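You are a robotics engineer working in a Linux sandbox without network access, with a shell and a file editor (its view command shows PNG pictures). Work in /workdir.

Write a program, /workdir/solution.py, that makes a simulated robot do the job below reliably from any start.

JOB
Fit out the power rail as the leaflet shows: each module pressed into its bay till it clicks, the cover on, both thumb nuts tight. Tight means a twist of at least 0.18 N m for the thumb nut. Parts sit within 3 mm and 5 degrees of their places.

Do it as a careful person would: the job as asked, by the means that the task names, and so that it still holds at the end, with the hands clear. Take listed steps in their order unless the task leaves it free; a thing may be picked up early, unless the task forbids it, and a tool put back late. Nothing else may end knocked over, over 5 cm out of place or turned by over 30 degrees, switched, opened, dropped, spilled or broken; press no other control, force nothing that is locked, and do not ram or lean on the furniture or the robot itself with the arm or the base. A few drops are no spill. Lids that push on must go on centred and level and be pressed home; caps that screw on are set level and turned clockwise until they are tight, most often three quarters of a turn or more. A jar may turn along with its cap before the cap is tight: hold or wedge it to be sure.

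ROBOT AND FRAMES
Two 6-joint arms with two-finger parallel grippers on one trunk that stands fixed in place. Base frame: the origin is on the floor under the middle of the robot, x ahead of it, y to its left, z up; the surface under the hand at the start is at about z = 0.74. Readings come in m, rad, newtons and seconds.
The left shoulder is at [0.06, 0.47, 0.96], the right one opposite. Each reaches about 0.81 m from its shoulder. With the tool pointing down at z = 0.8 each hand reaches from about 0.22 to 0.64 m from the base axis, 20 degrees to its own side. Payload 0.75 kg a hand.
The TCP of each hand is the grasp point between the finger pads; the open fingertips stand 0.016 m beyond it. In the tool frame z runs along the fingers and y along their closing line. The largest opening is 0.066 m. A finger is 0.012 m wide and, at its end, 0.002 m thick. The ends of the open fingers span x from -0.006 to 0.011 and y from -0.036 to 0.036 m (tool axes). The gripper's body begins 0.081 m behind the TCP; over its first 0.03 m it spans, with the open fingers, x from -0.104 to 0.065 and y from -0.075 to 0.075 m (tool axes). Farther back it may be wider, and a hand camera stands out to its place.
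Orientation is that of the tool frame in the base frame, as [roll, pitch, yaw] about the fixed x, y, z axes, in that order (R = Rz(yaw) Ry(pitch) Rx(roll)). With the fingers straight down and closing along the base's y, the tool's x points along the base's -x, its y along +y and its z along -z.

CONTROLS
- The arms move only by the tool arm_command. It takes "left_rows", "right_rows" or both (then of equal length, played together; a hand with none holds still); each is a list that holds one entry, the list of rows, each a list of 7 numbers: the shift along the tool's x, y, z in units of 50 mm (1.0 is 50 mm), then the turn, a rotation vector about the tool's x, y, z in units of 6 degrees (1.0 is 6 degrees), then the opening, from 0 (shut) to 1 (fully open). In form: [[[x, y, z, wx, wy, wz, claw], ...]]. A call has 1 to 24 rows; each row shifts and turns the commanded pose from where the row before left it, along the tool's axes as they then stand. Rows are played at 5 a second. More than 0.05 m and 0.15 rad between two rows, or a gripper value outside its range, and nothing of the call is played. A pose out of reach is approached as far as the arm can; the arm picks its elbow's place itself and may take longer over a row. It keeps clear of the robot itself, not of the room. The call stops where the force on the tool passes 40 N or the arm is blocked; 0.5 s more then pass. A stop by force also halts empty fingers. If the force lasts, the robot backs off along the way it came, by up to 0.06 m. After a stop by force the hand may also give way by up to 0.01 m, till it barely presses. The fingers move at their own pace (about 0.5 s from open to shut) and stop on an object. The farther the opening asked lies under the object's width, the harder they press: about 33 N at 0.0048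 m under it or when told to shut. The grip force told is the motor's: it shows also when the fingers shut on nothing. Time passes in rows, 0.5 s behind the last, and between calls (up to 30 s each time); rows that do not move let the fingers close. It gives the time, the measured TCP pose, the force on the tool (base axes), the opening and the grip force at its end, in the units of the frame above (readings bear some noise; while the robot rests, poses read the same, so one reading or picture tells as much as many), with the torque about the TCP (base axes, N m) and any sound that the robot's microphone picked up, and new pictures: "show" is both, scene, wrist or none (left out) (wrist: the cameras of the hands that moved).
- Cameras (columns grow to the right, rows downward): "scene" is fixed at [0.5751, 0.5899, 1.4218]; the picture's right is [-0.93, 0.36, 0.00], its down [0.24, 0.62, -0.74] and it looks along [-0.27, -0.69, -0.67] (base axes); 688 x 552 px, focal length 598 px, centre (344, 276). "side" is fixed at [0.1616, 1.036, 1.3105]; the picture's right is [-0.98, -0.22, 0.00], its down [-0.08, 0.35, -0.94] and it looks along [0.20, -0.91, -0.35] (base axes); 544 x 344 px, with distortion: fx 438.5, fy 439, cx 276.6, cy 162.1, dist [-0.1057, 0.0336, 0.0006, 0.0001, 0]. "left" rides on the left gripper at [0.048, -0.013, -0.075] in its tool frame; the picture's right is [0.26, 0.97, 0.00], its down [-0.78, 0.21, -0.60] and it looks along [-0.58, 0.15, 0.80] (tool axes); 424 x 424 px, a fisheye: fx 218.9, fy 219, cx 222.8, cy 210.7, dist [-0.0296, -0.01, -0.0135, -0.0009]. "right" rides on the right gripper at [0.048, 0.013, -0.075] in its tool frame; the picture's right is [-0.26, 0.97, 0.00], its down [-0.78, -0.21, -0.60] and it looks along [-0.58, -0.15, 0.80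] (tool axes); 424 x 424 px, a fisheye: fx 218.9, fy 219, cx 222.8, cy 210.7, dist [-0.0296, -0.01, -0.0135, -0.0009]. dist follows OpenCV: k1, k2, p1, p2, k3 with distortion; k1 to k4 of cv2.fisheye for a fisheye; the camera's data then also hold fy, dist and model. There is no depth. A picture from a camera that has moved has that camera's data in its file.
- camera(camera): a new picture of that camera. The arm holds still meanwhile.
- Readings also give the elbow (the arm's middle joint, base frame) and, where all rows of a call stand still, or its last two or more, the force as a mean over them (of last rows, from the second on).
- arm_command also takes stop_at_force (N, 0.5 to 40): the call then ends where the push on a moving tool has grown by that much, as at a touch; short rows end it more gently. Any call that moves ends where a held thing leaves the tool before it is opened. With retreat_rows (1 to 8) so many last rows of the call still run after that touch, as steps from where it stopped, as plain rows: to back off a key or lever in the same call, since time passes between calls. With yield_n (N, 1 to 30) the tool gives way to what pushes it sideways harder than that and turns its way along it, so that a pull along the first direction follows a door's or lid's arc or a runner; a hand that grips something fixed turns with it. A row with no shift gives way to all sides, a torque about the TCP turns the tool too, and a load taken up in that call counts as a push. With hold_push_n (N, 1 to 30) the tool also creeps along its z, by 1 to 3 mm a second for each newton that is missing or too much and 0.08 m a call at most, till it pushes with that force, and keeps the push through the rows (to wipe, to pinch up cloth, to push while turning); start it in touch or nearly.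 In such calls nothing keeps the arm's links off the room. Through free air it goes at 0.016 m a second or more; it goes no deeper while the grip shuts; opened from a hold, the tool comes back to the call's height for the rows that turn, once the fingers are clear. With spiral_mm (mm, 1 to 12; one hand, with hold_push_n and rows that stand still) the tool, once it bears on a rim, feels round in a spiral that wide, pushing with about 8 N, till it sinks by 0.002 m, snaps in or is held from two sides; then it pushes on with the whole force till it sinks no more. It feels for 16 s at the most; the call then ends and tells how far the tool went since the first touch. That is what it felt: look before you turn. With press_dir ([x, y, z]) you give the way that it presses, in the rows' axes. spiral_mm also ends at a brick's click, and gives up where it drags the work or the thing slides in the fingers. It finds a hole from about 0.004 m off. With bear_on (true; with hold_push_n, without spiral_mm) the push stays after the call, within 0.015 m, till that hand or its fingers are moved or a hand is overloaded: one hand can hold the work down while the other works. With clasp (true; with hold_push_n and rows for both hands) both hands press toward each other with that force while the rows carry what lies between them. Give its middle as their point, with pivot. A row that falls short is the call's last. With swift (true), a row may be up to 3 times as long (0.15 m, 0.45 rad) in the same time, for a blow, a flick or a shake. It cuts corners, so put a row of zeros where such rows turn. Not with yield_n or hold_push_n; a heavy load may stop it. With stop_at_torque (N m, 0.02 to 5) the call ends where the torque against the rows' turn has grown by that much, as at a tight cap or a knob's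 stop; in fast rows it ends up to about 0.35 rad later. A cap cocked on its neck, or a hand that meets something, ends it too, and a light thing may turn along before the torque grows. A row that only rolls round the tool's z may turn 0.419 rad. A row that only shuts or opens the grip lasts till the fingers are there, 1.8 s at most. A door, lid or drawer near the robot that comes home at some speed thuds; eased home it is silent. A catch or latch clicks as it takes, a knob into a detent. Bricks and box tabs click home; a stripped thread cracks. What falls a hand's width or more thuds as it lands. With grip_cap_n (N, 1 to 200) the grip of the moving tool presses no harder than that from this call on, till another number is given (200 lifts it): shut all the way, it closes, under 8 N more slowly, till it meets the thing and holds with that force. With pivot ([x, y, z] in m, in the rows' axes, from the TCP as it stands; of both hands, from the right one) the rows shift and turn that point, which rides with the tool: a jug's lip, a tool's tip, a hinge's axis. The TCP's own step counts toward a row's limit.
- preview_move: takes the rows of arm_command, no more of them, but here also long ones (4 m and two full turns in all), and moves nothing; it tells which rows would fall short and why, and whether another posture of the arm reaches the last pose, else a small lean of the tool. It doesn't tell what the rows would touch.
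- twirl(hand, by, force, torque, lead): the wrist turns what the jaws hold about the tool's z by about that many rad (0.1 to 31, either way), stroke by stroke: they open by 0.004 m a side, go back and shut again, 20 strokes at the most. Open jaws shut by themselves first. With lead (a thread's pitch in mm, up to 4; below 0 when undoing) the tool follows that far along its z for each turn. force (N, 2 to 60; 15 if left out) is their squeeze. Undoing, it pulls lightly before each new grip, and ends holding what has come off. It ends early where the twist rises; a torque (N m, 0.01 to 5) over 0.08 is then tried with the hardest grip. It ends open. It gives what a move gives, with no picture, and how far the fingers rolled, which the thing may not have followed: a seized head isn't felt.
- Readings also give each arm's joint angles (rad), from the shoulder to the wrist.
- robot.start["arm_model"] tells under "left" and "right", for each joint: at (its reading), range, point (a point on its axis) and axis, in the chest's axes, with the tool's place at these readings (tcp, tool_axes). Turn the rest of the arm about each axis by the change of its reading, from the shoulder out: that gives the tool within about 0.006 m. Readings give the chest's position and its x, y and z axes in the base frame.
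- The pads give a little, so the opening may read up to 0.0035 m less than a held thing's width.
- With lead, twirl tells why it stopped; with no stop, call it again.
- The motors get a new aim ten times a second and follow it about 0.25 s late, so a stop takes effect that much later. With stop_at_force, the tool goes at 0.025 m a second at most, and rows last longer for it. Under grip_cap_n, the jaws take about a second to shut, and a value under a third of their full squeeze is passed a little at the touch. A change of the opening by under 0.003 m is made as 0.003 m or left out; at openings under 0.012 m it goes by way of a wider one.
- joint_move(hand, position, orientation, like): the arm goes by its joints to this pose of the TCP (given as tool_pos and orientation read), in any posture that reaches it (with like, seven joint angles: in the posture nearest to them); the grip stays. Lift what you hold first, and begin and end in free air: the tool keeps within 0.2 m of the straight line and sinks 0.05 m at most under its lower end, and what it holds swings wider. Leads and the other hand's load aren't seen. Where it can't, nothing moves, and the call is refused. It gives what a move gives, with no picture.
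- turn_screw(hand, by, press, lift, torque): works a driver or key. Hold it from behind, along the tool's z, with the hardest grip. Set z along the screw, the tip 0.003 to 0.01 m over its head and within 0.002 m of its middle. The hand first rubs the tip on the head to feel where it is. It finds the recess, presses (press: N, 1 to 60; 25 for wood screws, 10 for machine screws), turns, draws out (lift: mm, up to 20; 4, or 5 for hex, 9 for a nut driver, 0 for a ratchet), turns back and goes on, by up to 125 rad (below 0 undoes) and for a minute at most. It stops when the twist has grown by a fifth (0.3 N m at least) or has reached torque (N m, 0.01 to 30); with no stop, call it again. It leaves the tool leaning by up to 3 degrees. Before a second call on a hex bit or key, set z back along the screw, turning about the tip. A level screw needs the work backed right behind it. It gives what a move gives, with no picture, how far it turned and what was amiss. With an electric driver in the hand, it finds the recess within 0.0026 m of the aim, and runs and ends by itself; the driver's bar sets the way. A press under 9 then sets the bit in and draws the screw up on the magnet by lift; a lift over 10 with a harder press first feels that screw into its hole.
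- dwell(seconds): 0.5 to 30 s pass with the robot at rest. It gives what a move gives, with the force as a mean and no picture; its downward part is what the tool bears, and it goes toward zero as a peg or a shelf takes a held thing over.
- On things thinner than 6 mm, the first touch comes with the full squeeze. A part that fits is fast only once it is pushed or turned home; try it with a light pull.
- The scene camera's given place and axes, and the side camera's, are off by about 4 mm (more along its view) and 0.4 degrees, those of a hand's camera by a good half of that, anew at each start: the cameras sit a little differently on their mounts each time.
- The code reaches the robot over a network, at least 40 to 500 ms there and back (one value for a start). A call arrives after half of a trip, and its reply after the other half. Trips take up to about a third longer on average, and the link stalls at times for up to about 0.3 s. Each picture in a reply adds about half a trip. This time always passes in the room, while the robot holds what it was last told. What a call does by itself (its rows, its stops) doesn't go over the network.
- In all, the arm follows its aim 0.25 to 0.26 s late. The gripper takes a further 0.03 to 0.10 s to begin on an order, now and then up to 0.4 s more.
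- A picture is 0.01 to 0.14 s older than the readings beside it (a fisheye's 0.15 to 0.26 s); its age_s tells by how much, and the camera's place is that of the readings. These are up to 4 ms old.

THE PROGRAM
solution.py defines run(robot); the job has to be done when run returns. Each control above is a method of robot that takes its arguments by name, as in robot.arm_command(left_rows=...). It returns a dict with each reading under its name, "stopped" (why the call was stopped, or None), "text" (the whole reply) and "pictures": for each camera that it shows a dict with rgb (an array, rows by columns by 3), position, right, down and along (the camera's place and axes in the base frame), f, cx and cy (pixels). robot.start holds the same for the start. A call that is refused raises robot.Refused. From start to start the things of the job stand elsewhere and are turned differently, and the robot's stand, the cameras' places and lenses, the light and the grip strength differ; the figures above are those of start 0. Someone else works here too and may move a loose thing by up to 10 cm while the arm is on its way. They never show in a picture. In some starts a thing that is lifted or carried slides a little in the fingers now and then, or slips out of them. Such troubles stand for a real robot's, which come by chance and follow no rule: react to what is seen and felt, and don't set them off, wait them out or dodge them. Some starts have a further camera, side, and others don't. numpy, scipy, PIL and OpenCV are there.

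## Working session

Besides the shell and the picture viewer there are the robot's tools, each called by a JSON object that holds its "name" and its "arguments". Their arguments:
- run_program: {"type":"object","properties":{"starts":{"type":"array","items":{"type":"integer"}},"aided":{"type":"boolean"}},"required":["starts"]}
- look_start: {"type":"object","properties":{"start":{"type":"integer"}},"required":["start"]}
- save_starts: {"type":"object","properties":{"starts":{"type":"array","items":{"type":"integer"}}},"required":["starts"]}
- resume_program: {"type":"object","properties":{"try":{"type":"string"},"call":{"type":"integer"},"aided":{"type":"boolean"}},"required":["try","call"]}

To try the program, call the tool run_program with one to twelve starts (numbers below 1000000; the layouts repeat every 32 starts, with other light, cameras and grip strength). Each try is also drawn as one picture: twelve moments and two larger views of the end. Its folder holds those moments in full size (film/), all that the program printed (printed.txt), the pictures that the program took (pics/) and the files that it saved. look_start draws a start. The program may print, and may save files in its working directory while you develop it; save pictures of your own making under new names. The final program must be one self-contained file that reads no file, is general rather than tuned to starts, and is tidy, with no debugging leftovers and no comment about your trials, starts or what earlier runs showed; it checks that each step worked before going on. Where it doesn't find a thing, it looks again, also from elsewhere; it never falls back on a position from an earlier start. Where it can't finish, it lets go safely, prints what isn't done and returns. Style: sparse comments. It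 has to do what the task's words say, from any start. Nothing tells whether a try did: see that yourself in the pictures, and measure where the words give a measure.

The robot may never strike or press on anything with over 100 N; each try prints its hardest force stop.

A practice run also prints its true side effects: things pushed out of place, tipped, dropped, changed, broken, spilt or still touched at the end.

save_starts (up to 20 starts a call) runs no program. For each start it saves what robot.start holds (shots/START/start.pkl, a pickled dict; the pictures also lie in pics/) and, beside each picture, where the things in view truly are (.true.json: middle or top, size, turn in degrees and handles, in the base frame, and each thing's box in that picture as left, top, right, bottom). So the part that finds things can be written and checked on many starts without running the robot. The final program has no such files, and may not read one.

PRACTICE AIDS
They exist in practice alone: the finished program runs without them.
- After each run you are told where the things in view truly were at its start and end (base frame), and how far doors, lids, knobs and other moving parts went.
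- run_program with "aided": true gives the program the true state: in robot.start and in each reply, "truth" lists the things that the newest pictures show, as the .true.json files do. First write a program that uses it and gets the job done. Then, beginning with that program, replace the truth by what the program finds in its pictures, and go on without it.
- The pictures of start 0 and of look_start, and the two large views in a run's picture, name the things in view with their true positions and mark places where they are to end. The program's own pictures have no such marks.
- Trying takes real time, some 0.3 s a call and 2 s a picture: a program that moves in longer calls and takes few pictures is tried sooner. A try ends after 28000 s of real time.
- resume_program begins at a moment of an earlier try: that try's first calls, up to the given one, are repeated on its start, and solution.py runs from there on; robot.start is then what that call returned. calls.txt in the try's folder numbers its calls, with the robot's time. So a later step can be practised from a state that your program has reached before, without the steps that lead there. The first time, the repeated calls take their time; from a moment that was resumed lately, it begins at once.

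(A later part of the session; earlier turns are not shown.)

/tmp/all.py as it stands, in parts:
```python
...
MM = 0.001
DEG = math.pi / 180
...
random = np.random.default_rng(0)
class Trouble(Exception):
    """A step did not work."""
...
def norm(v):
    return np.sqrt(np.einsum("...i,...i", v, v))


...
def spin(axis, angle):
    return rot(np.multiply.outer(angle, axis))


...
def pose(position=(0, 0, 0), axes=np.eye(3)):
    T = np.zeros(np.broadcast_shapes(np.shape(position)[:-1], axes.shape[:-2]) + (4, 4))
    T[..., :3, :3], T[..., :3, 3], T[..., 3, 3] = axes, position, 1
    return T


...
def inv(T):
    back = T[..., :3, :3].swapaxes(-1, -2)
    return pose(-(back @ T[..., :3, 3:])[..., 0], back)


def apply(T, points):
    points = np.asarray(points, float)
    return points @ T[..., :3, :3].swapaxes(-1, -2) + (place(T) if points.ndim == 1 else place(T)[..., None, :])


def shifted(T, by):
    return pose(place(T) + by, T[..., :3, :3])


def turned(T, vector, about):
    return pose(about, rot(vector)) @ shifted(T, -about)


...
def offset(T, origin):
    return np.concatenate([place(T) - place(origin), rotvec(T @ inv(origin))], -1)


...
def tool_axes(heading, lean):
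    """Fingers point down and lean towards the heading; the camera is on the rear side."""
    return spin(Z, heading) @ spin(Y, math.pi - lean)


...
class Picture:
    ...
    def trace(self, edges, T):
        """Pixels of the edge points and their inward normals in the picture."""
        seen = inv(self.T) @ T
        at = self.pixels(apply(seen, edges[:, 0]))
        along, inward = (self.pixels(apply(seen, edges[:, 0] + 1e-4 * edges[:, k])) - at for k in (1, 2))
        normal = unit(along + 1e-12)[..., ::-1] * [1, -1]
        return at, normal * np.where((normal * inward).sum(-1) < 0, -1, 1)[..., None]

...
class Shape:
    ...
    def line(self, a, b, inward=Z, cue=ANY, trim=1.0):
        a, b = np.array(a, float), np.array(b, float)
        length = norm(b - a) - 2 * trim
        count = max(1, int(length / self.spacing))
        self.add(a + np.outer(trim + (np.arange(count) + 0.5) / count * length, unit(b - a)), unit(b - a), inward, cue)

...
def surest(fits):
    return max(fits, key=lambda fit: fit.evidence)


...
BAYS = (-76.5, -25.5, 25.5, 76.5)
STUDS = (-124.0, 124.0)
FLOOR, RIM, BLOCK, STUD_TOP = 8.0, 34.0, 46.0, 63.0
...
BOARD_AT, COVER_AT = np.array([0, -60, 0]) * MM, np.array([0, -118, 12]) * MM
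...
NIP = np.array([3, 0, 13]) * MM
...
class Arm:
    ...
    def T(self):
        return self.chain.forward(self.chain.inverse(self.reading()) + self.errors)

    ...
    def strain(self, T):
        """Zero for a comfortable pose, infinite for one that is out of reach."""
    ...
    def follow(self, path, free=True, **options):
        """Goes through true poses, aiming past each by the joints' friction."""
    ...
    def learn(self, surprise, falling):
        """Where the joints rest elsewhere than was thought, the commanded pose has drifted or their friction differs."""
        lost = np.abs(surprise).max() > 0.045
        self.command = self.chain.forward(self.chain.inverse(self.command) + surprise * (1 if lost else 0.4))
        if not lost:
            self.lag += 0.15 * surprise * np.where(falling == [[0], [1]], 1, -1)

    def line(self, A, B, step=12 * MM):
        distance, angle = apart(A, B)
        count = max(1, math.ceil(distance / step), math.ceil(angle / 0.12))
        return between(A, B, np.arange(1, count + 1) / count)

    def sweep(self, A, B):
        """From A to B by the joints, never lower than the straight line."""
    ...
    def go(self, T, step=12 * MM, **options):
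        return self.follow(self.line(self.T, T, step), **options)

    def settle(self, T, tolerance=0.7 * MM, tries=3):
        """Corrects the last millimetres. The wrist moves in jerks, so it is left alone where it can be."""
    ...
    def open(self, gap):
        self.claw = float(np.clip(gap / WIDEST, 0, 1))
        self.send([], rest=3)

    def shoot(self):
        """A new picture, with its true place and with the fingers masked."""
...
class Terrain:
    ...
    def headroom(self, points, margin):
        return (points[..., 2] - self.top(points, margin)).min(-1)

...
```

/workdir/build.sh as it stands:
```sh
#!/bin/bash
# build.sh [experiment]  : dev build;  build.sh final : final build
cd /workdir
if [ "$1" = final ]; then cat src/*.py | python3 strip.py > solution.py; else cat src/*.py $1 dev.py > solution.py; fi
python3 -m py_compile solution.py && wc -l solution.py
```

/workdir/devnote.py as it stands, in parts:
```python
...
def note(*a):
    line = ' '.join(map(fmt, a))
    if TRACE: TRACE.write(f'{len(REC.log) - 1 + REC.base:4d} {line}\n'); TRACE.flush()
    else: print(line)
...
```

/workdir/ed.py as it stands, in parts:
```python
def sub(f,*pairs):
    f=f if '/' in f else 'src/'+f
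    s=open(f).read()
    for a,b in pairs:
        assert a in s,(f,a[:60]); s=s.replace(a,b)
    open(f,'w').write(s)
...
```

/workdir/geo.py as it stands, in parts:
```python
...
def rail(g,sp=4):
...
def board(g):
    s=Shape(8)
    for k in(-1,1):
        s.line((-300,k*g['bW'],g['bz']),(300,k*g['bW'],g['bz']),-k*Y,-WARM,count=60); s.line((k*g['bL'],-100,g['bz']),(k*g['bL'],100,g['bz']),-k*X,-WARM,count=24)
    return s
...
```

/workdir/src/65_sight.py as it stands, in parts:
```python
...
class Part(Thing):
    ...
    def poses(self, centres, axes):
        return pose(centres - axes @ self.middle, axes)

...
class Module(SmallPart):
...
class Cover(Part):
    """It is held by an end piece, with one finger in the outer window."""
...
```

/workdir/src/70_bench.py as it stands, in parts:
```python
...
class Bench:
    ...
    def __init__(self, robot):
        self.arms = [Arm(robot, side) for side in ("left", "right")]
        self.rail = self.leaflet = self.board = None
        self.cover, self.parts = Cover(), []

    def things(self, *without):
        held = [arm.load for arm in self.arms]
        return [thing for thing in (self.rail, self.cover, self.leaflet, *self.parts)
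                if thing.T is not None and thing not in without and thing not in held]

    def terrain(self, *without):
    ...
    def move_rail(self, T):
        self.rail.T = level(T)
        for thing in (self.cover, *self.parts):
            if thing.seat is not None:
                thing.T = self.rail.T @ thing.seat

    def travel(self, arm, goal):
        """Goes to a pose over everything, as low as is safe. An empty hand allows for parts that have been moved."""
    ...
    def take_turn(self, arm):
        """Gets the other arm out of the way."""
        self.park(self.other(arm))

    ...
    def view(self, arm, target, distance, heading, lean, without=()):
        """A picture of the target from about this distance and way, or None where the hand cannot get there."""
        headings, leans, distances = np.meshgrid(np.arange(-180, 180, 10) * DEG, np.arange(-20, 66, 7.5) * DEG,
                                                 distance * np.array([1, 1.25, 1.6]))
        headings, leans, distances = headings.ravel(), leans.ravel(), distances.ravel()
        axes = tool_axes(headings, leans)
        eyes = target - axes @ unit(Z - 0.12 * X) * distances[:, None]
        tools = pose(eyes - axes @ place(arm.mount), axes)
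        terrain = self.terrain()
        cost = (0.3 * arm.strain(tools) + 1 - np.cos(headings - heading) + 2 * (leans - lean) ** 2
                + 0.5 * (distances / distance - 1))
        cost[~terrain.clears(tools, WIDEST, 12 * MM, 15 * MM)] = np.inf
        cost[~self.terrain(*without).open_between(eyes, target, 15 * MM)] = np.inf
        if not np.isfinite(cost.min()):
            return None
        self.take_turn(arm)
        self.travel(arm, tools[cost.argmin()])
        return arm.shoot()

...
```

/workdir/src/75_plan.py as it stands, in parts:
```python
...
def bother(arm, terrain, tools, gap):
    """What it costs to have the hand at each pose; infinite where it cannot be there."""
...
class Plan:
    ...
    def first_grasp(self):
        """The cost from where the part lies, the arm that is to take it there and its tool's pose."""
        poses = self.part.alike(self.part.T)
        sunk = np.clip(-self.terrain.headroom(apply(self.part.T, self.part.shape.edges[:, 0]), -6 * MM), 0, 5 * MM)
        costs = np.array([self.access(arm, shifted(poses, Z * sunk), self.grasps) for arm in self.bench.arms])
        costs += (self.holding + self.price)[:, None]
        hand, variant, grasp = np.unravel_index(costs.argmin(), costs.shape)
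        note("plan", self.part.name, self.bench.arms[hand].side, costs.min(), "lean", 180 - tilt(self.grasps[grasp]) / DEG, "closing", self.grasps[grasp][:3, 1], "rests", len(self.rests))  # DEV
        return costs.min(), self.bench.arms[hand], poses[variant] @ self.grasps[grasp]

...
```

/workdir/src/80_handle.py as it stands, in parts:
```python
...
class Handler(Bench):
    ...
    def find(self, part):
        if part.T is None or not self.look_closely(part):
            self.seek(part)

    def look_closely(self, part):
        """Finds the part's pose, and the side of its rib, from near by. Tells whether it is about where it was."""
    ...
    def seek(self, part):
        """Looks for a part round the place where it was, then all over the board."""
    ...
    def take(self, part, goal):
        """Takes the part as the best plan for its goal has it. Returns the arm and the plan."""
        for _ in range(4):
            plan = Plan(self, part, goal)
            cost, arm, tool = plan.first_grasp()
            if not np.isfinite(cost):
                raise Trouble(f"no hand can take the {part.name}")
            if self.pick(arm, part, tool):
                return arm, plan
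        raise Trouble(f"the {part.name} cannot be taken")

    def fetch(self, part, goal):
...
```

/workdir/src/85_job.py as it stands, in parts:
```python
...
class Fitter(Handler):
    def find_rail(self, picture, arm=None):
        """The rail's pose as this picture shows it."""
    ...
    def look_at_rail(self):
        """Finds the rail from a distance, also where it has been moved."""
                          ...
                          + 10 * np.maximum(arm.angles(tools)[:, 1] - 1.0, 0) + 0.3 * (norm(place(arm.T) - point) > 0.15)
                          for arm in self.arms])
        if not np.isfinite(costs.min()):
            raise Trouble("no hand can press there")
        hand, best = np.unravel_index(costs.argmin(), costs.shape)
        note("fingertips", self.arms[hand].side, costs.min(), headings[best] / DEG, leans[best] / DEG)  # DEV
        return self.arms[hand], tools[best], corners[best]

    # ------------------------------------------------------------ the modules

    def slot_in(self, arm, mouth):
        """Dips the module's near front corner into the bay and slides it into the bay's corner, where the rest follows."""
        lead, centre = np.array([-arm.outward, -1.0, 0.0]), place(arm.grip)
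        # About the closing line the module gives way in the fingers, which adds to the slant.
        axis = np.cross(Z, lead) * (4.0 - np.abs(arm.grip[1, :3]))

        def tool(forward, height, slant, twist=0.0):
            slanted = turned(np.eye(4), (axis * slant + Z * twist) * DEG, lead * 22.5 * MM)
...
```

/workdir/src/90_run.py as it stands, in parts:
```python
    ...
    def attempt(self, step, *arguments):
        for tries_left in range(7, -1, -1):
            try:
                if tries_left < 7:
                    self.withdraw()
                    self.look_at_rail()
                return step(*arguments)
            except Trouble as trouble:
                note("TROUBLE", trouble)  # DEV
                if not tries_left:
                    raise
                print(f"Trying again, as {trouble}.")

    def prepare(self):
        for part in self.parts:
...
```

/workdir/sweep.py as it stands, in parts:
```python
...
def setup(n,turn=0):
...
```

```bash
cd /workdir; cat > t.py <<'E'
from ed import *
sub('75_plan.py',
('''        costs += (self.holding + self.price)[:, None]
        hand, variant, grasp = np.unravel_index(costs.argmin(), costs.shape)
''','''        costs += (self.holding + self.price)[:, None] + np.abs(self.bench.whim((len(costs), 1, len(self.grasps))))
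        hand, variant, grasp = np.unravel_index(costs.argmin(), costs.shape)
        self.part.T = poses[variant]
'''),
('poses[variant] @ self.grasps[grasp]','self.part.T @ self.grasps[grasp]'))
sub('70_bench.py',
('''        self.cover, self.parts = Cover(), []
''','''        self.cover, self.parts = Cover(), []
        self.setbacks = 0

    def whim(self, size=None):
        """Noise that grows with the setbacks of a step, so that the same choice is not made over and over."""
        return random.normal(size=size) * 0.3 * np.clip(self.setbacks - 1, 0, 3)
'''),
('1 - np.cos(headings - heading) +','1 - np.cos(headings - heading - self.whim()) +'))
sub('80_handle.py',
('''                return arm, plan
''','''                return arm, plan
            self.setbacks += 1
'''))
sub('90_run.py',
('''        for tries_left in range(7, -1, -1):
''','''        self.setbacks = 0
        for tries_left in range(7, -1, -1):
'''),
('''                print(f"Trying again, as {trouble}.")
''','''                print(f"Trying again, as {trouble}.")
                self.setbacks += 1
'''),
('''                self.seek(part)
        for part''','''                self.seek(part)
        self.bring_rail_near()
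        for part'''))
sub('85_job.py',
('''    # ------------------------------------------------------------ the modules
''','''    # ------------------------------------------------------------ a rail that stands too far off

    def awkwardness(self, rails):
        """The strain at the worst bay, for each pose of the rail."""
        grasps, price = Module("white").grasps()
        usual = (grasps[:, 2, 2] < -0.45) & (grasps[:, 2, 0] < 0.01)
        tools = rails[:, None, None] @ pose((np.outer(BAYS, X) + Z * RIM) * MM)[:, None] @ grasps[usual]
        return np.min([arm.strain(tools) + price[usual] for arm in self.arms], (0, 3)).max(1)

    def walk_rail(self, stud, goal):
        """Takes the rail by a stud and swings that end over to its goal."""
        here, there = (apply(T, np.array([stud, 0, STUD_TOP - 6]) * MM) for T in (self.rail.T, goal))
        move, gap = (there - here) * [1, 1, 0], 30 * MM
        if norm(move) < 10 * MM:
            return
        headings, leans = (v.ravel() * DEG for v in np.meshgrid(np.arange(-90, 91, 10), np.arange(0, 61, 5)))
        axes = tool_axes(headings, leans)
        tools, terrain = pose(here - axes @ NIP, axes), self.terrain()
        costs = np.array([bother(arm, terrain, tools, gap) + bother(arm, self.terrain(self.rail), shifted(tools, move), gap)
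                          + 0.3 * leans ** 2 for arm in self.arms])
        if not np.isfinite(costs.min()):
            raise Trouble("no hand can move the rail")
        hand, best = np.unravel_index(costs.argmin(), costs.shape)
        arm, on_rail = self.arms[hand], inv(self.rail.T) @ tools[best]
        note("walk", arm.side, costs.min(), headings[best] / DEG, leans[best] / DEG, move * 1e3)  # DEV
        self.take_turn(arm)
        arm.open(gap)
        self.travel(arm, shifted(tools[best], Z * 25 * MM))
        tool = self.find_rail(arm.shoot()) @ on_rail
        arm.go(tool, 6 * MM)
        arm.settle(tool, MM, 2)
        arm.open(0)
        note("   gap", arm.gap * 1e3, offset(arm.T, tool) * U, arm.force)  # DEV
        if arm.gap > 2 * MM:
            arm.follow(arm.line(shifted(tool, Z * 4 * MM), shifted(tool, move + Z * 4 * MM), 4 * MM), free=False)
            note("   moved", offset(arm.T, tool) * U, arm.force)  # DEV
            arm.go(shifted(tool, move), 2 * MM, free=False)
            note("   down", offset(arm.T, tool) * U, arm.force)  # DEV
            swing = np.cross(self.rail.T[:3, 0], move) / (2.15 * stud * MM)
            self.move_rail(shifted(turned(self.rail.T, swing, here), move))
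        arm.follow(arm.T, free=False, rest=0)
        arm.open(gap)
        arm.go(shifted(arm.T, Z * 30 * MM))
        self.look_at_rail()

    def bring_rail_near(self):
        """Where a bay is at the end of the arms' reach, moves the rail a few centimetres on its board."""
        if self.awkwardness(self.rail.T[None])[0] < 0.8:
            return
        along, back, yaw = (v.ravel() for v in np.meshgrid(range(-20, 21, 10), range(-40, 1, 8), range(-10, 11, 2)))
        shifts = np.stack([along, back, 0 * yaw], 1) * MM
        rails = self.board @ pose(shifts - BOARD_AT, spin(Z, yaw * DEG))
        footprint = np.array(list(itertools.product(np.linspace(-142, 142, 30), (-29, 0, 29), [3]))) * MM
        free = (self.terrain(self.rail).headroom(apply(rails, footprint), 6 * MM) > 0) & (norm(shifts) < 41 * MM)
        costs = np.where(free, self.awkwardness(rails) + 2 * norm(shifts) + 0.005 * np.abs(yaw), np.inf)
        note("rail goal", costs.min(), shifts[costs.argmin()] * 1e3, yaw[costs.argmin()])  # DEV
        if np.isfinite(costs.min()):
            for stud in sorted(STUDS, key=lambda stud: stud * yaw[costs.argmin()]):
                self.walk_rail(stud, rails[costs.argmin()])

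    # ------------------------------------------------------------ the modules
'''))
E
python3 t.py; cat > t.py <<'E'
from sweep import *
import lib
for n in range(32):
    b=setup(n); a=b.awkwardness(b.rail.T[None])[0]
    if a>.45:
        print(n,a); lib.note=print
        def walk(stud,goal): b.goal=goal
        b.walk_rail=walk; t=time.time(); b.bring_rail_near(); print(time.time()-t); lib.note=lambda *a:None
E
python3 t.py
```

```text
4 inf
rail goal 0.3135104549768147 [ 20. -32.   0.] -10
0.08417153358459473
5 inf
rail goal 0.2390651314764503 [ 20. -24.   0.] 10
0.05748152732849121
21 inf
rail goal 0.3135104549768147 [ 20. -32.   0.] -10
0.05594277381896973
24 inf
rail goal 0.42241849389574637 [ 20. -32.   0.] 8
0.05572152137756348
```

```bash
cd /workdir; sed -i 's/headroom(apply(rails, footprint), 6 \* MM)/headroom(apply(rails, footprint), 12 * MM)/; s/0.005 \* np.abs(yaw)/0.02 * np.abs(yaw)/' src/85_job.py; python3 t.py; echo "" > exp/whole.py; cat exp/whole.py; ./build.sh exp/whole.py
```

```text
4 inf
rail goal 0.3747524394371942 [ 10. -32.   0.] 0
0.0973057746887207
5 inf
rail goal 0.3192449547776575 [ 20. -32.   0.] 2
0.06493711471557617
21 inf
rail goal 0.3747524394371942 [ 10. -32.   0.] 0
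0.06102561950683594
24 inf
rail goal 0.5692215229154133 [ 20. -24.   0.] 8
0.06454229354858398

2176 solution.py
```

{"name": "run_program", "arguments": {"starts": [33,56,37,39]}}

```text
start 33: the program ran to its end; ended at 453 s after 247 calls; force stops 0; side effects: rail cover on the floor; picture: runs/024_start33/film.png
truly, at the start (base frame, m): rail cover middle [0.385, -0.035, 0.766], turned -90.0 degrees; red switch module middle [0.471, -0.288, 0.773], turned -153.0 degrees; white mains module middle [0.418, 0.206, 0.773], turned -3.0 degrees; white mains module middle [0.352, -0.301, 0.773], turned 16.0 degrees; blue charging module middle [0.566, 0.192, 0.769], turned 125.0 degrees; thumb nut middle [0.49, 0.288, 0.748], turned -165.0 degrees; thumb nut middle [0.591, -0.291, 0.748], turned 111.0 degrees; power rail board middle [0.443, -0.035, 0.751], turned -90.0 degrees; power rail middle [0.503, -0.035, 0.781], turned -90.0 degrees; gauge cap middle [0.433, -0.442, 0.766], turned 90.0 degrees; filler cap middle [0.358, -0.442, 0.748], turned 90.0 degrees; power rail leaflet middle [0.724, -0.004, 0.873], turned -89.0 degrees
truly, at the end (base frame, m): rail cover middle [0.221, -0.247, 0.03], turned -10.0 degrees; red switch module middle [0.35, -0.053, 0.784], turned -47.0 degrees; white mains module middle [0.384, -0.09, 0.789], turned -47.0 degrees; white mains module middle [0.419, -0.128, 0.792], turned -47.0 degrees; blue charging module middle [0.453, -0.165, 0.798], turned -47.0 degrees; thumb nut middle [0.49, 0.288, 0.748], turned -165.0 degrees; thumb nut middle [0.591, -0.291, 0.748], turned 111.0 degrees; purple cutting middle [0.344, -0.522, 0.794], turned 170.0 degrees; filler cap middle [0.358, -0.442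, 0.748], turned 90.0 degrees; green cutting middle [0.41, -0.522, 0.794], turned 90.0 degrees; gauge cap middle [0.433, -0.442, 0.766], turned 90.0 degrees; purple cutting middle [0.476, -0.522, 0.794], turned -110.0 degrees; cutting block middle [0.443, -0.522, 0.75], turned -90.0 degrees; green cutting middle [0.542, -0.522, 0.794], turned -30.0 degrees; power rail middle [0.401, -0.11, 0.79], turned -47.0 degrees; plant dome middle [0.533, -0.642, 0.786], turned 90.0 degrees
Trying again, as the rail is not where it was.
Trying again, as the right hand was stopped on its way.
Trying again, as the right hand was stopped on its way.
Trying again, as the right hand was stopped on its way.
Trying again, as the blue module slipped out.
Trying again, as the rail is not in sight.
Trying again, as the rail is not in sight.
Stopped, as the rail is not in sight. Not done: the blue module of bay 4, the cover, the left thumb nut, the right thumb nut.
calls 247 pictures 53 real 514 in calls 464 cpu 45 clock 453.0

start 56: the program ran to its end; ended at 234 s after 116 calls; force stops 0; side effects: none; picture: runs/024_start56/film.png
truly, at the start (base frame, m): rail cover middle [0.535, -0.085, 0.766], turned -90.0 degrees; red switch module middle [0.552, -0.314, 0.773], turned 154.0 degrees; white mains module middle [0.464, 0.224, 0.767], turned 74.0 degrees; white mains module middle [0.636, -0.386, 0.773], turned 7.0 degrees; blue charging module middle [0.567, 0.191, 0.773], turned -63.0 degrees; thumb nut middle [0.64, 0.091, 0.758], turned -151.0 degrees; thumb nut middle [0.471, -0.379, 0.753], turned -89.0 degrees; purple cutting middle [0.494, -0.572, 0.794], turned 170.0 degrees; propagator deck middle [0.488, -0.812, 0.753], turned -90.0 degrees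; green cutting middle [0.56, -0.572, 0.794], turned 90.0 degrees; propagator trough middle [0.583, -0.812, 0.77], turned -90.0 degrees; teal t-shirt middle [0.599, 0.71, 0.742], its own corners (two of the hem, then the upper outer ends) [[0.339, 0.528, 0.742], [0.339, 0.892, 0.743], [0.726, 0.985, 0.743], [0.726, 0.436, 0.743]], the middle of its top edge [0.823, 0.71, 0.742], 100% lying open; filler cap middle [0.508, -0.492, 0.748], turned 90.0 degrees; purple cutting middle [0.626, -0.572, 0.794], turned -110.0 degrees; cutting block middle [0.593, -0.572, 0.75], turned -90.0 degrees
truly, at the end (base frame, m): rail cover middle [0.535, -0.085, 0.766], turned -90.0 degrees; red switch module middle [0.61, -0.324, 0.773], turned 158.0 degrees; white mains module middle [0.464, 0.224, 0.767], turned 74.0 degrees; white mains module middle [0.636, -0.386, 0.773], turned 7.0 degrees; blue charging module middle [0.567, 0.19, 0.773], turned -63.0 degrees; thumb nut middle [0.64, 0.091, 0.758], turned -151.0 degrees; thumb nut middle [0.471, -0.379, 0.753], turned -89.0 degrees; purple cutting middle [0.494, -0.572, 0.794], turned 170.0 degrees; filler cap middle [0.508, -0.492, 0.748], turned 90.0 degrees; green cutting middle [0.56, -0.572, 0.794], turned 90.0 degrees; gauge cap middle [0.583, -0.492, 0.766], turned 90.0 degrees; cutting block middle [0.593, -0.572, 0.75], turned -90.0 degrees; purple cutting middle [0.626, -0.572, 0.794], turned -110.0 degrees
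Trying again, as no hand can take the red module.
Trying again, as no hand can take the red module.
Trying again, as no hand can take the red module.
Trying again, as no hand can take the red module.
Trying again, as no hand can take the red module.
Trying again, as no hand can take the red module.
Trying again, as no hand can take the red module.
Stopped, as no hand can take the red module. Not done: the red module of bay 1, the white module of bay 2, the white module of bay 3, the blue module of bay 4, the cover, the left thumb nut, the right thumb nut.
calls 116 pictures 34 real 239 in calls 201 cpu 32 clock 234.3

start 37: the program ran to its end; ended at 964 s after 461 calls; force stops 1, the hardest at 42 N; side effects: none; picture: runs/024_start37/film.png
truly, at the start (base frame, m): rail cover middle [0.485, -0.085, 0.766], turned -90.0 degrees; red switch module middle [0.449, -0.298, 0.773], turned -94.0 degrees; white mains module middle [0.484, 0.142, 0.773], turned -102.0 degrees; white mains module middle [0.467, -0.37, 0.773], turned 175.0 degrees; blue charging module middle [0.564, 0.218, 0.773], turned 13.0 degrees; thumb nut middle [0.657, 0.16, 0.751], turned 66.0 degrees; thumb nut middle [0.569, -0.385, 0.758], turned 132.0 degrees; teal t-shirt middle [0.549, 0.71, 0.742], its own corners (two of the hem, then the upper outer ends) [[0.289, 0.528, 0.742], [0.289, 0.892, 0.743], [0.676, 0.985, 0.743], [0.676, 0.436, 0.743]], the middle of its top edge [0.773, 0.71, 0.742], 100% lying open; power rail board middle [0.543, -0.085, 0.751], turned -90.0 degrees; power rail middle [0.603, -0.085, 0.781], turned -90.0 degrees
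truly, at the end (base frame, m): rail cover middle [0.57, -0.099, 0.8], turned -91.0 degrees; red switch module middle [0.572, -0.023, 0.782], turned -91.0 degrees; white mains module middle [0.572, -0.074, 0.782], turned -91.0 degrees; white mains module middle [0.571, -0.125, 0.782], turned -90.0 degrees; blue charging module middle [0.57, -0.176, 0.781], turned -91.0 degrees; thumb nut middle [0.572, 0.025, 0.818], turned 83.0 degrees; thumb nut middle [0.568, -0.385, 0.758], turned 131.0 degrees; purple cutting middle [0.444, -0.572, 0.794], turned 170.0 degrees; filler cap middle [0.458, -0.492, 0.748], turned 90.0 degrees; gauge cap middle [0.533, -0.492, 0.766], turned 90.0 degrees; green cutting middle [0.51, -0.572, 0.794], turned 90.0 degrees; purple cutting middle [0.576, -0.572, 0.794], turned -110.0 degrees; cutting block middle [0.543, -0.572, 0.75], turned -90.0 degrees; green cutting middle [0.642, -0.572, 0.794], turned -30.0 degrees
Trying again, as the white module does not go into its bay.
Trying again, as the rail is not where it was.
Trying again, as the rail is not where it was.
Trying again, as the thumb nut does not go onto its stud.
Trying again, as there is no spot for the thumb nut.
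Trying again, as there is no spot for the thumb nut.
Trying again, as there is no spot for the thumb nut.
Trying again, as there is no spot for the thumb nut.
Trying again, as there is no spot for the thumb nut.
Trying again, as there is no spot for the thumb nut.
Stopped, as there is no spot for the thumb nut. Not done: the left thumb nut, the right thumb nut.
calls 461 pictures 85 real 1233 in calls 1173 cpu 56 clock 963.7

start 39: the program ran to its end; ended at 1495 s after 927 calls; force stops 1, the hardest at 42 N; side effects: none; picture: runs/024_start39/film.png
truly, at the start (base frame, m): rail cover middle [0.435, -0.135, 0.766], turned -90.0 degrees; red switch module middle [0.446, -0.38, 0.773], turned -1.0 degrees; white mains module middle [0.398, 0.169, 0.773], turned 35.0 degrees; white mains module middle [0.499, -0.462, 0.769], turned -48.0 degrees; blue charging module middle [0.456, 0.074, 0.773], turned 46.0 degrees; thumb nut middle [0.612, -0.197, 0.748], turned -99.0 degrees; thumb nut middle [0.506, -0.355, 0.758], turned -102.0 degrees; power rail board middle [0.493, -0.135, 0.751], turned -90.0 degrees; power rail middle [0.553, -0.135, 0.781], turned -90.0 degrees; filler cap middle [0.408, -0.542, 0.748], turned 90.0 degrees; gauge cap middle [0.483, -0.542, 0.766], turned 90.0 degrees; power rail leaflet middle [0.767, -0.1, 0.873], turned -85.0 degrees
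truly, at the end (base frame, m): rail cover middle [0.547, -0.135, 0.8], turned -89.0 degrees; red switch module middle [0.548, -0.058, 0.781], turned -89.0 degrees; white mains module middle [0.549, -0.109, 0.781], turned -89.0 degrees; white mains module middle [0.55, -0.16, 0.781], turned -89.0 degrees; blue charging module middle [0.55, -0.211, 0.781], turned -89.0 degrees; thumb nut middle [0.546, -0.01, 0.812], turned -143.0 degrees; thumb nut middle [0.55, -0.258, 0.812], turned -20.0 degrees; filler cap middle [0.408, -0.542, 0.748], turned 90.0 degrees; purple cutting middle [0.394, -0.622, 0.794], turned 170.0 degrees; gauge cap middle [0.483, -0.542, 0.766], turned 90.0 degrees; green cutting middle [0.46, -0.622, 0.794], turned 90.0 degrees; purple cutting middle [0.526, -0.622, 0.794], turned -110.0 degrees; cutting block middle [0.493, -0.622, 0.75], turned -90.0 degrees; teal t-shirt middle [0.499, 0.66, 0.742], its own corners (two of the hem, then the upper outer ends) [[0.239, 0.478, 0.742], [0.239, 0.842, 0.743], [0.626, 0.935, 0.743], [0.626, 0.386, 0.743]], the middle of its top edge [0.723, 0.66, 0.742], 100% lying open; power rail board middle [0.493, -0.134, 0.751], turned -90.0 degrees; green cutting middle [0.592, -0.622, 0.794], turned -30.0 degrees
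Trying again, as the red module slipped out.
Trying again, as the rail is not where it was.
Trying again, as the cover slipped out.
Trying again, as the rail is not where it was.
Trying again, as the thumb nut slipped out.
Trying again, as the thumb nut slipped out.
The modules are home, the cover is on and both thumb nuts are tight.
calls 927 pictures 137 real 2162 in calls 2083 cpu 74 clock 1494.9
```

```bash
cd /workdir; cat > tr.sh <<'E'
#!/bin/bash
# tr.sh run lo hi [extra pattern to drop]
grep -v "^ *[0-9]* *\(rib \[\|boss \|surprise\|tally\|kit \|${4:-zzz}\)" runs/$1/trace.txt | awk -v a=$2 -v b=$3 '$1>=a && $1<=b' | cut -c1-${W:-190}
E
chmod +x tr.sh; ./tr.sh 024_start33 165 250
```

```text
 167 at grasp [1.03 0.60 1.17 0.24 -0.45 0.18] [5.20 7.90 -3.10]
 168 gap 44.00 [1.02 0.10 1.17 0.19 -0.45 0.10] [5.18 7.54 -0.44]
 170 grip 0.72 0.80 76 [-1.34 0.00 0.24 -0.01 -0.33 0.07] [2.64 -0.06 1.30 -0.07 4.55 0.11] gap 44.00
 170 next 0.00 3.01
 173 grip 0.70 0.70 92 [-0.18 0.04 0.35 -0.05 -0.03 -0.01] [-0.02 0.01 0.04 -0.01 0.01 0.02] gap 44.00
 173 rail 0.86 105 [-0.74 1.44 0.54 0.11 0.01 -0.12]
 176    start [-1.14 1.10 0.32 -0.01 -0.10 0.09]
 177    step [0.39 -0.13 -5.09 3.24 2.70 -0.01] [-3.40 -1.10 0.50]
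 178    level [0.07 -0.15 -9.24 -0.05 0.41 -0.01] [-7.50 -5.00 2.30]
 178    end [0.07 -0.15 -9.24 -0.05 0.41 -0.01] [-7.50 -5.00 2.30]
 179 grip 0.75 0.75 90 [-0.15 -0.06 0.19 0.04 -0.07 -0.00] [-0.00 -0.00 -0.04 0.00 -0.03 0.01] gap 44.00
 179    corners [-9.30 -9.36 -9.57 -9.63]
 182 fingertips right 0.03 130.00 5.00
 184 rail 0.50 201 [-0.06 -1.97 -1.85 0.08 -0.05 0.05]
 184 in bay 0.65 114 [-1.25 0.12 19.7 0.18 -0.00 0.03]
 190 push 15.00 0 [-0.17 -1.63 0.51 -0.26 0.36 0.24] [-5.36 -3.49 11.7] -6.37
 191   TEXT heard: snap
 191 push 22.00 0 [-0.75 -2.11 -6.29 -0.51 0.30 -0.30] [4.98 3.68 16.1] 6.19
 194 rail 0.23 220 [-5.24 0.03 -0.34 0.02 -0.10 -0.64]
 194 TROUBLE the rail is not where it was
 199 rail from afar 0.83 269 [1.07 -0.69 0.24 0.24 -0.63 0.00]
 201 sight blue module 0.52 105 contrast 1.14 (501.2 -112.4 787.6 tilt 8.7 yaw 95.8) moved [-5.09 3.53 -13.5]
 201 plan blue module right 0.01 lean 10.00 closing [0.00 1.00 0.00] rests 912
 204 sight blue module 0.59 106 contrast 1.01 (503.8 -113.0 786.9 tilt 6.0 yaw -90.2) moved [2.59 -0.58 -0.70]
 208 at grasp [0.40 0.28 -1.00 -0.04 0.02 0.11] [7.80 5.20 -2.40]
 209 gap 44.00 [-0.91 -0.51 -0.60 -0.15 0.19 -0.13] [3.97 4.12 -1.27]
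 211 grip 0.50 0.67 76 [-0.80 -0.25 0.48 -0.17 -0.08 0.16] [-3.89 0.04 0.77 -0.05 -3.95 -0.08] gap 44.00
 211 next 0.00 3.01
 212   STOP stopped in row 5 (right hand): the arm was blocked; the commanded pose is now the measured one
 212 TROUBLE the right hand was stopped on its way
 215   STOP stopped in row 9 (right hand): the arm was blocked; the commanded pose is now the measured one
 215 TROUBLE the right hand was stopped on its way
 218   STOP stopped in row 10 (right hand): the arm was blocked; the commanded pose is now the measured one
 218 TROUBLE the right hand was stopped on its way
 219   TEXT heard: thud
 220   STOP stopped in row 4 (right hand): the held thing left the tool; the commanded pose is now the measured one
 220 TROUBLE the blue module slipped out
 225 rail from afar 0.32 421 [128.5 -15.9 -3.04 3.97 -5.45 5.35]
 228 rail from afar 0.31 462 [132.7 -14.9 -5.45 -0.62 -6.04 0.53]
 228 TROUBLE the rail is not in sight
 233 rail from afar 0.19 511 [48.0 -63.2 2.53 -0.86 2.16 -0.37]
 236 rail from afar 0.29 310 [12.7 7.77 13.6 -0.07 0.17 1.03]
 236 TROUBLE the rail is not in sight
 241 rail from afar 0.19 403 [117.8 -14.1 8.77 3.18 -0.84 -6.73]
 244 rail from afar 0.37 421 [124.8 31.3 -3.73 0.72 -10.2 1.89]
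 244 TROUBLE the rail is not in sight
```

View /workdir/runs/024_start33/film.png

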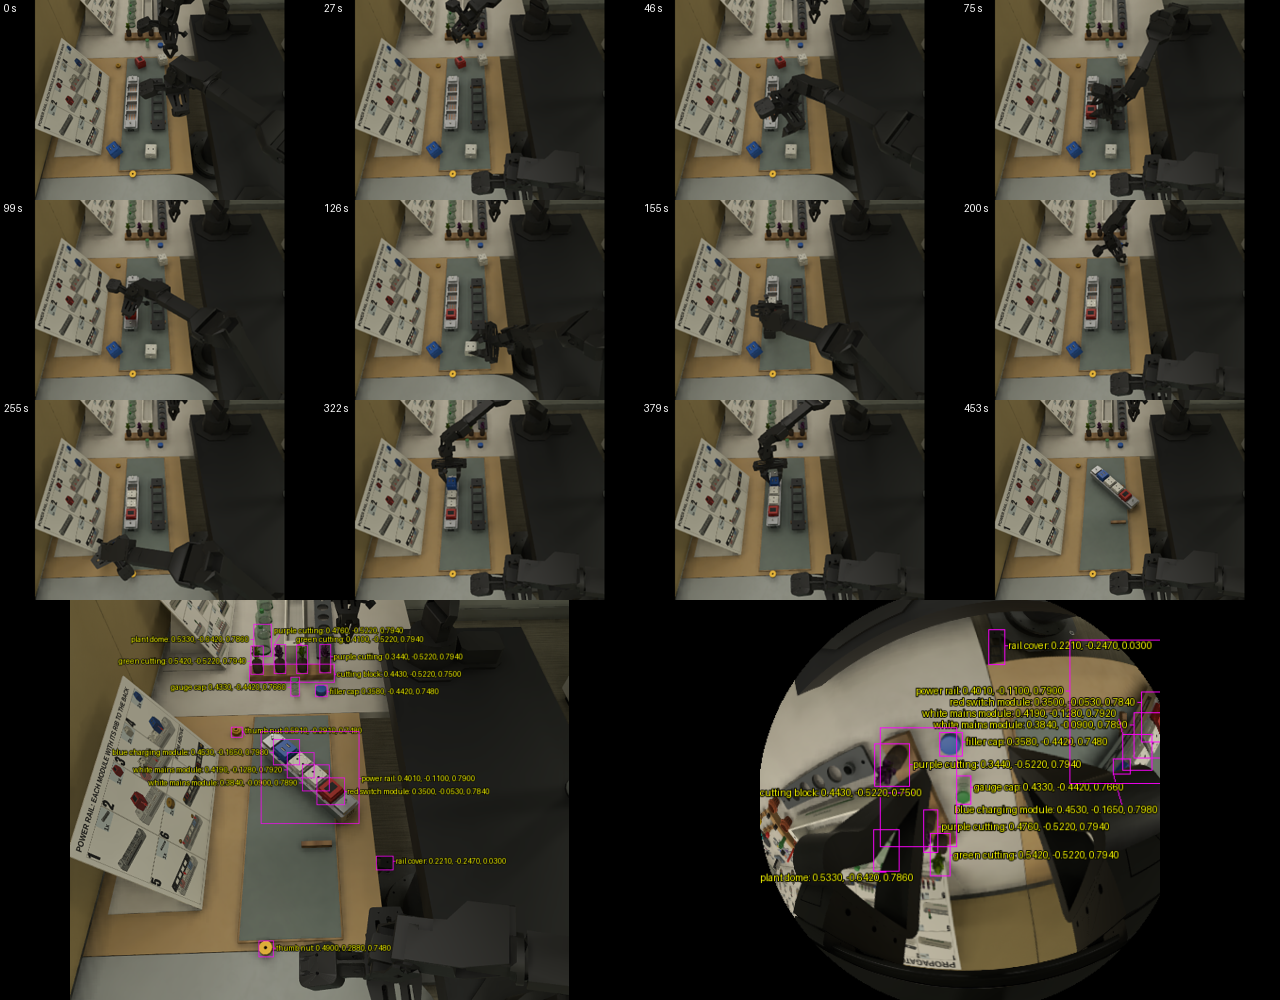

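```bash
cd /workdir; python3 kv.py 024_start33 183 205 2
```

```text
(no output)
```

View /workdir/v/a.png

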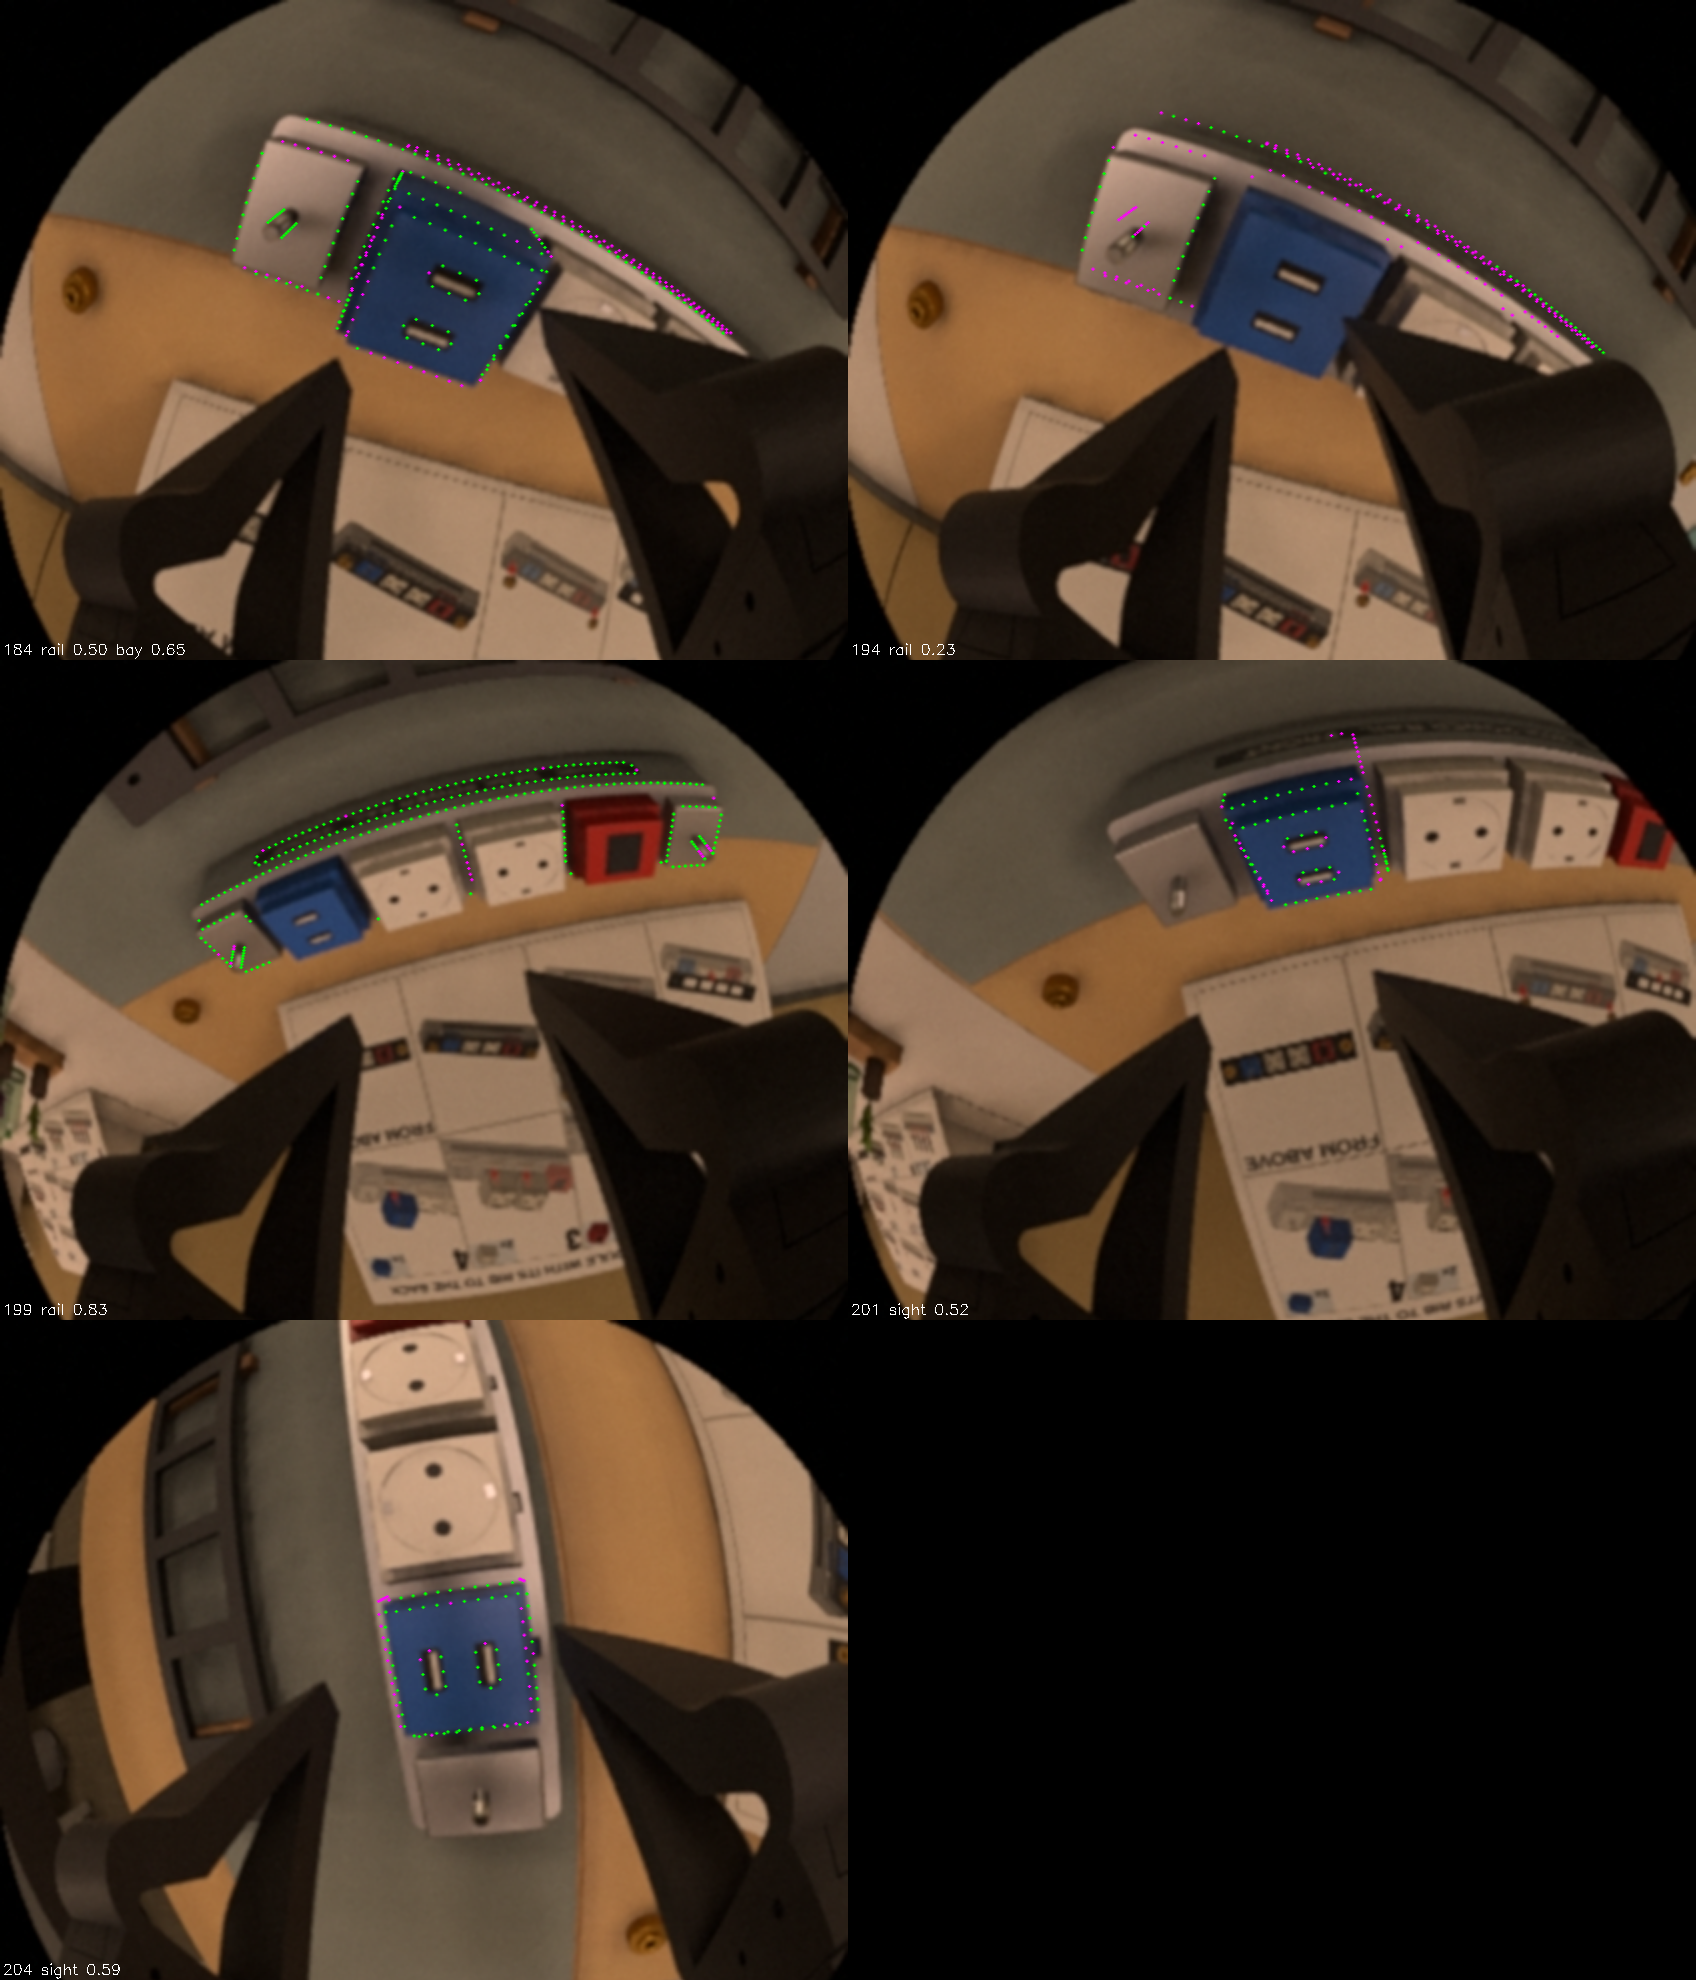

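```bash
cd /workdir; ./tr.sh 024_start56 0 62 candidate; grep -h "in bay" runs/02[34]*/trace.txt | awk '{print $4,$8}' | tr '\n' ';'
```

```text
  26 blue module candidate [569.4 186.2 773.0] 3 0.80 416 0.82 (570.5 189.1 772.4 tilt 0.8 yaw -63.1)
  26 red module candidate [549.0 -313.8 773.0] 3 0.81 432 1.00 (556.6 -313.8 774.4 tilt 0.4 yaw 153.7)
  26 white module candidate [785.4 102.0 773.0] 3 0.47 203 0.51 (795.3 90.1 769.2 tilt 117.4 yaw -179.0)
  26 white module candidate [469.5 222.3 773.0] 2 0.72 284 0.57 (470.0 222.9 767.4 tilt 12.4 yaw -106.5)
  26 white module candidate [785.4 102.0 773.0] 3 0.50 186 0.51 (796.4 92.7 772.7 tilt 112.2 yaw 100.1)
  26 white module candidate [652.9 -381.9 773.0] 3 0.79 436 0.60 (639.4 -387.6 774.4 tilt 0.7 yaw 7.6)
  26 thumb nut candidate [645.3 90.1 760.0] 3 0.77 252 0.95 (644.1 90.2 758.9 tilt 1.9 yaw -113.5)
  26 thumb nut candidate [472.9 -377.7 760.0] 3 0.45 327 1.04 (471.5 -378.8 756.5 tilt 174.3 yaw -163.0)
  26 rail goal 0.60 [20.0 -24.0 0.00] 8
  26 walk left 1.13 -20.00 55.00 [-41.3 -21.2 0.00]
  29 rail 0.80 412 [0.54 0.34 0.53 -0.02 0.19 0.14]
  31    gap 5.60 [0.35 0.25 -0.38 -0.17 -0.15 -0.10] [-5.93 4.59 3.93]
  32    moved [-28.9 -0.55 -0.26 0.64 0.46 2.15] [11.2 -1.00 -5.60]
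  33    down [-28.0 -1.88 -0.13 0.46 0.00 2.26] [-7.40 16.5 5.50]
  39 rail from afar 0.58 550 [9.48 11.0 -1.02 0.38 -0.33 -2.18]
  39 walk right 0.27 20.00 25.00 [-9.23 -11.2 0.00]
  42 rail 0.79 431 [-2.21 7.86 0.27 -0.13 0.09 -0.29]
  44    gap 5.60 [-0.87 -0.08 -2.46 -0.24 0.22 -0.08] [-1.36 -0.82 2.58]
  45    moved [-11.9 -3.58 -2.25 0.15 0.53 0.32] [14.4 9.70 -4.40]
  46    down [-12.2 -3.67 -2.35 0.10 0.33 0.67] [11.1 9.20 -2.30]
  51 rail from afar 0.84 549 [-0.10 7.57 0.45 0.04 -0.35 -0.59]
  54 sight thumb nut 0.76 83 contrast 1.05 (646.5 89.6 757.1 tilt 2.3 yaw -154.9) moved [2.44 -0.64 -1.81]
  54 plan thumb nut left 1.67 lean 45.00 closing [0.00 1.00 0.00] rests 1512
  54 plan thumb nut left 1.67 lean 45.00 closing [0.00 1.00 0.00] rests 1368
  54 CHECKPOINT survey
  57 sight red module 0.85 134 contrast 1.06 (572.6 -314.8 773.3 tilt 0.7 yaw -24.4) moved [16.0 -1.04 -1.13]
  57 plan red module left inf lean 170.00 closing [-1.00 0.00 0.00] rests 660
  57 TROUBLE no hand can take the red module
  62 rail from afar 0.84 549 [-0.48 0.05 -0.82 -0.02 -0.25 0.26]
0.76 17.6;0.84 0.53;0.78 17.6;0.87 1.39;0.73 17.2;0.83 1.46;0.85 16.6;0.81 1.22;0.79 16.6;0.76 0.88;0.76 18.8;0.74 2.51;0.76 17.9;0.80 2.42;0.82 16.3;0.85 0.62;0.79 18.2;0.87 2.28;0.68 17.6;0.79 1.58;0.65 19.7;0.80 18.3;0.79 1.73;0.73 15.8;0.79 1.67;0.70 15.2;0.75 2.16;0.83 19.3;0.82 3.13;0.76 3.01;0.86 2.50;0.81 16.4;0.84 1.00;0.83 17.2;0.80 1.68;0.76 17.1;0.82 2.45;0.76 18.4;0.44 9.94;0.79 2.13;0.81 0.66;0.77 1.03;
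```

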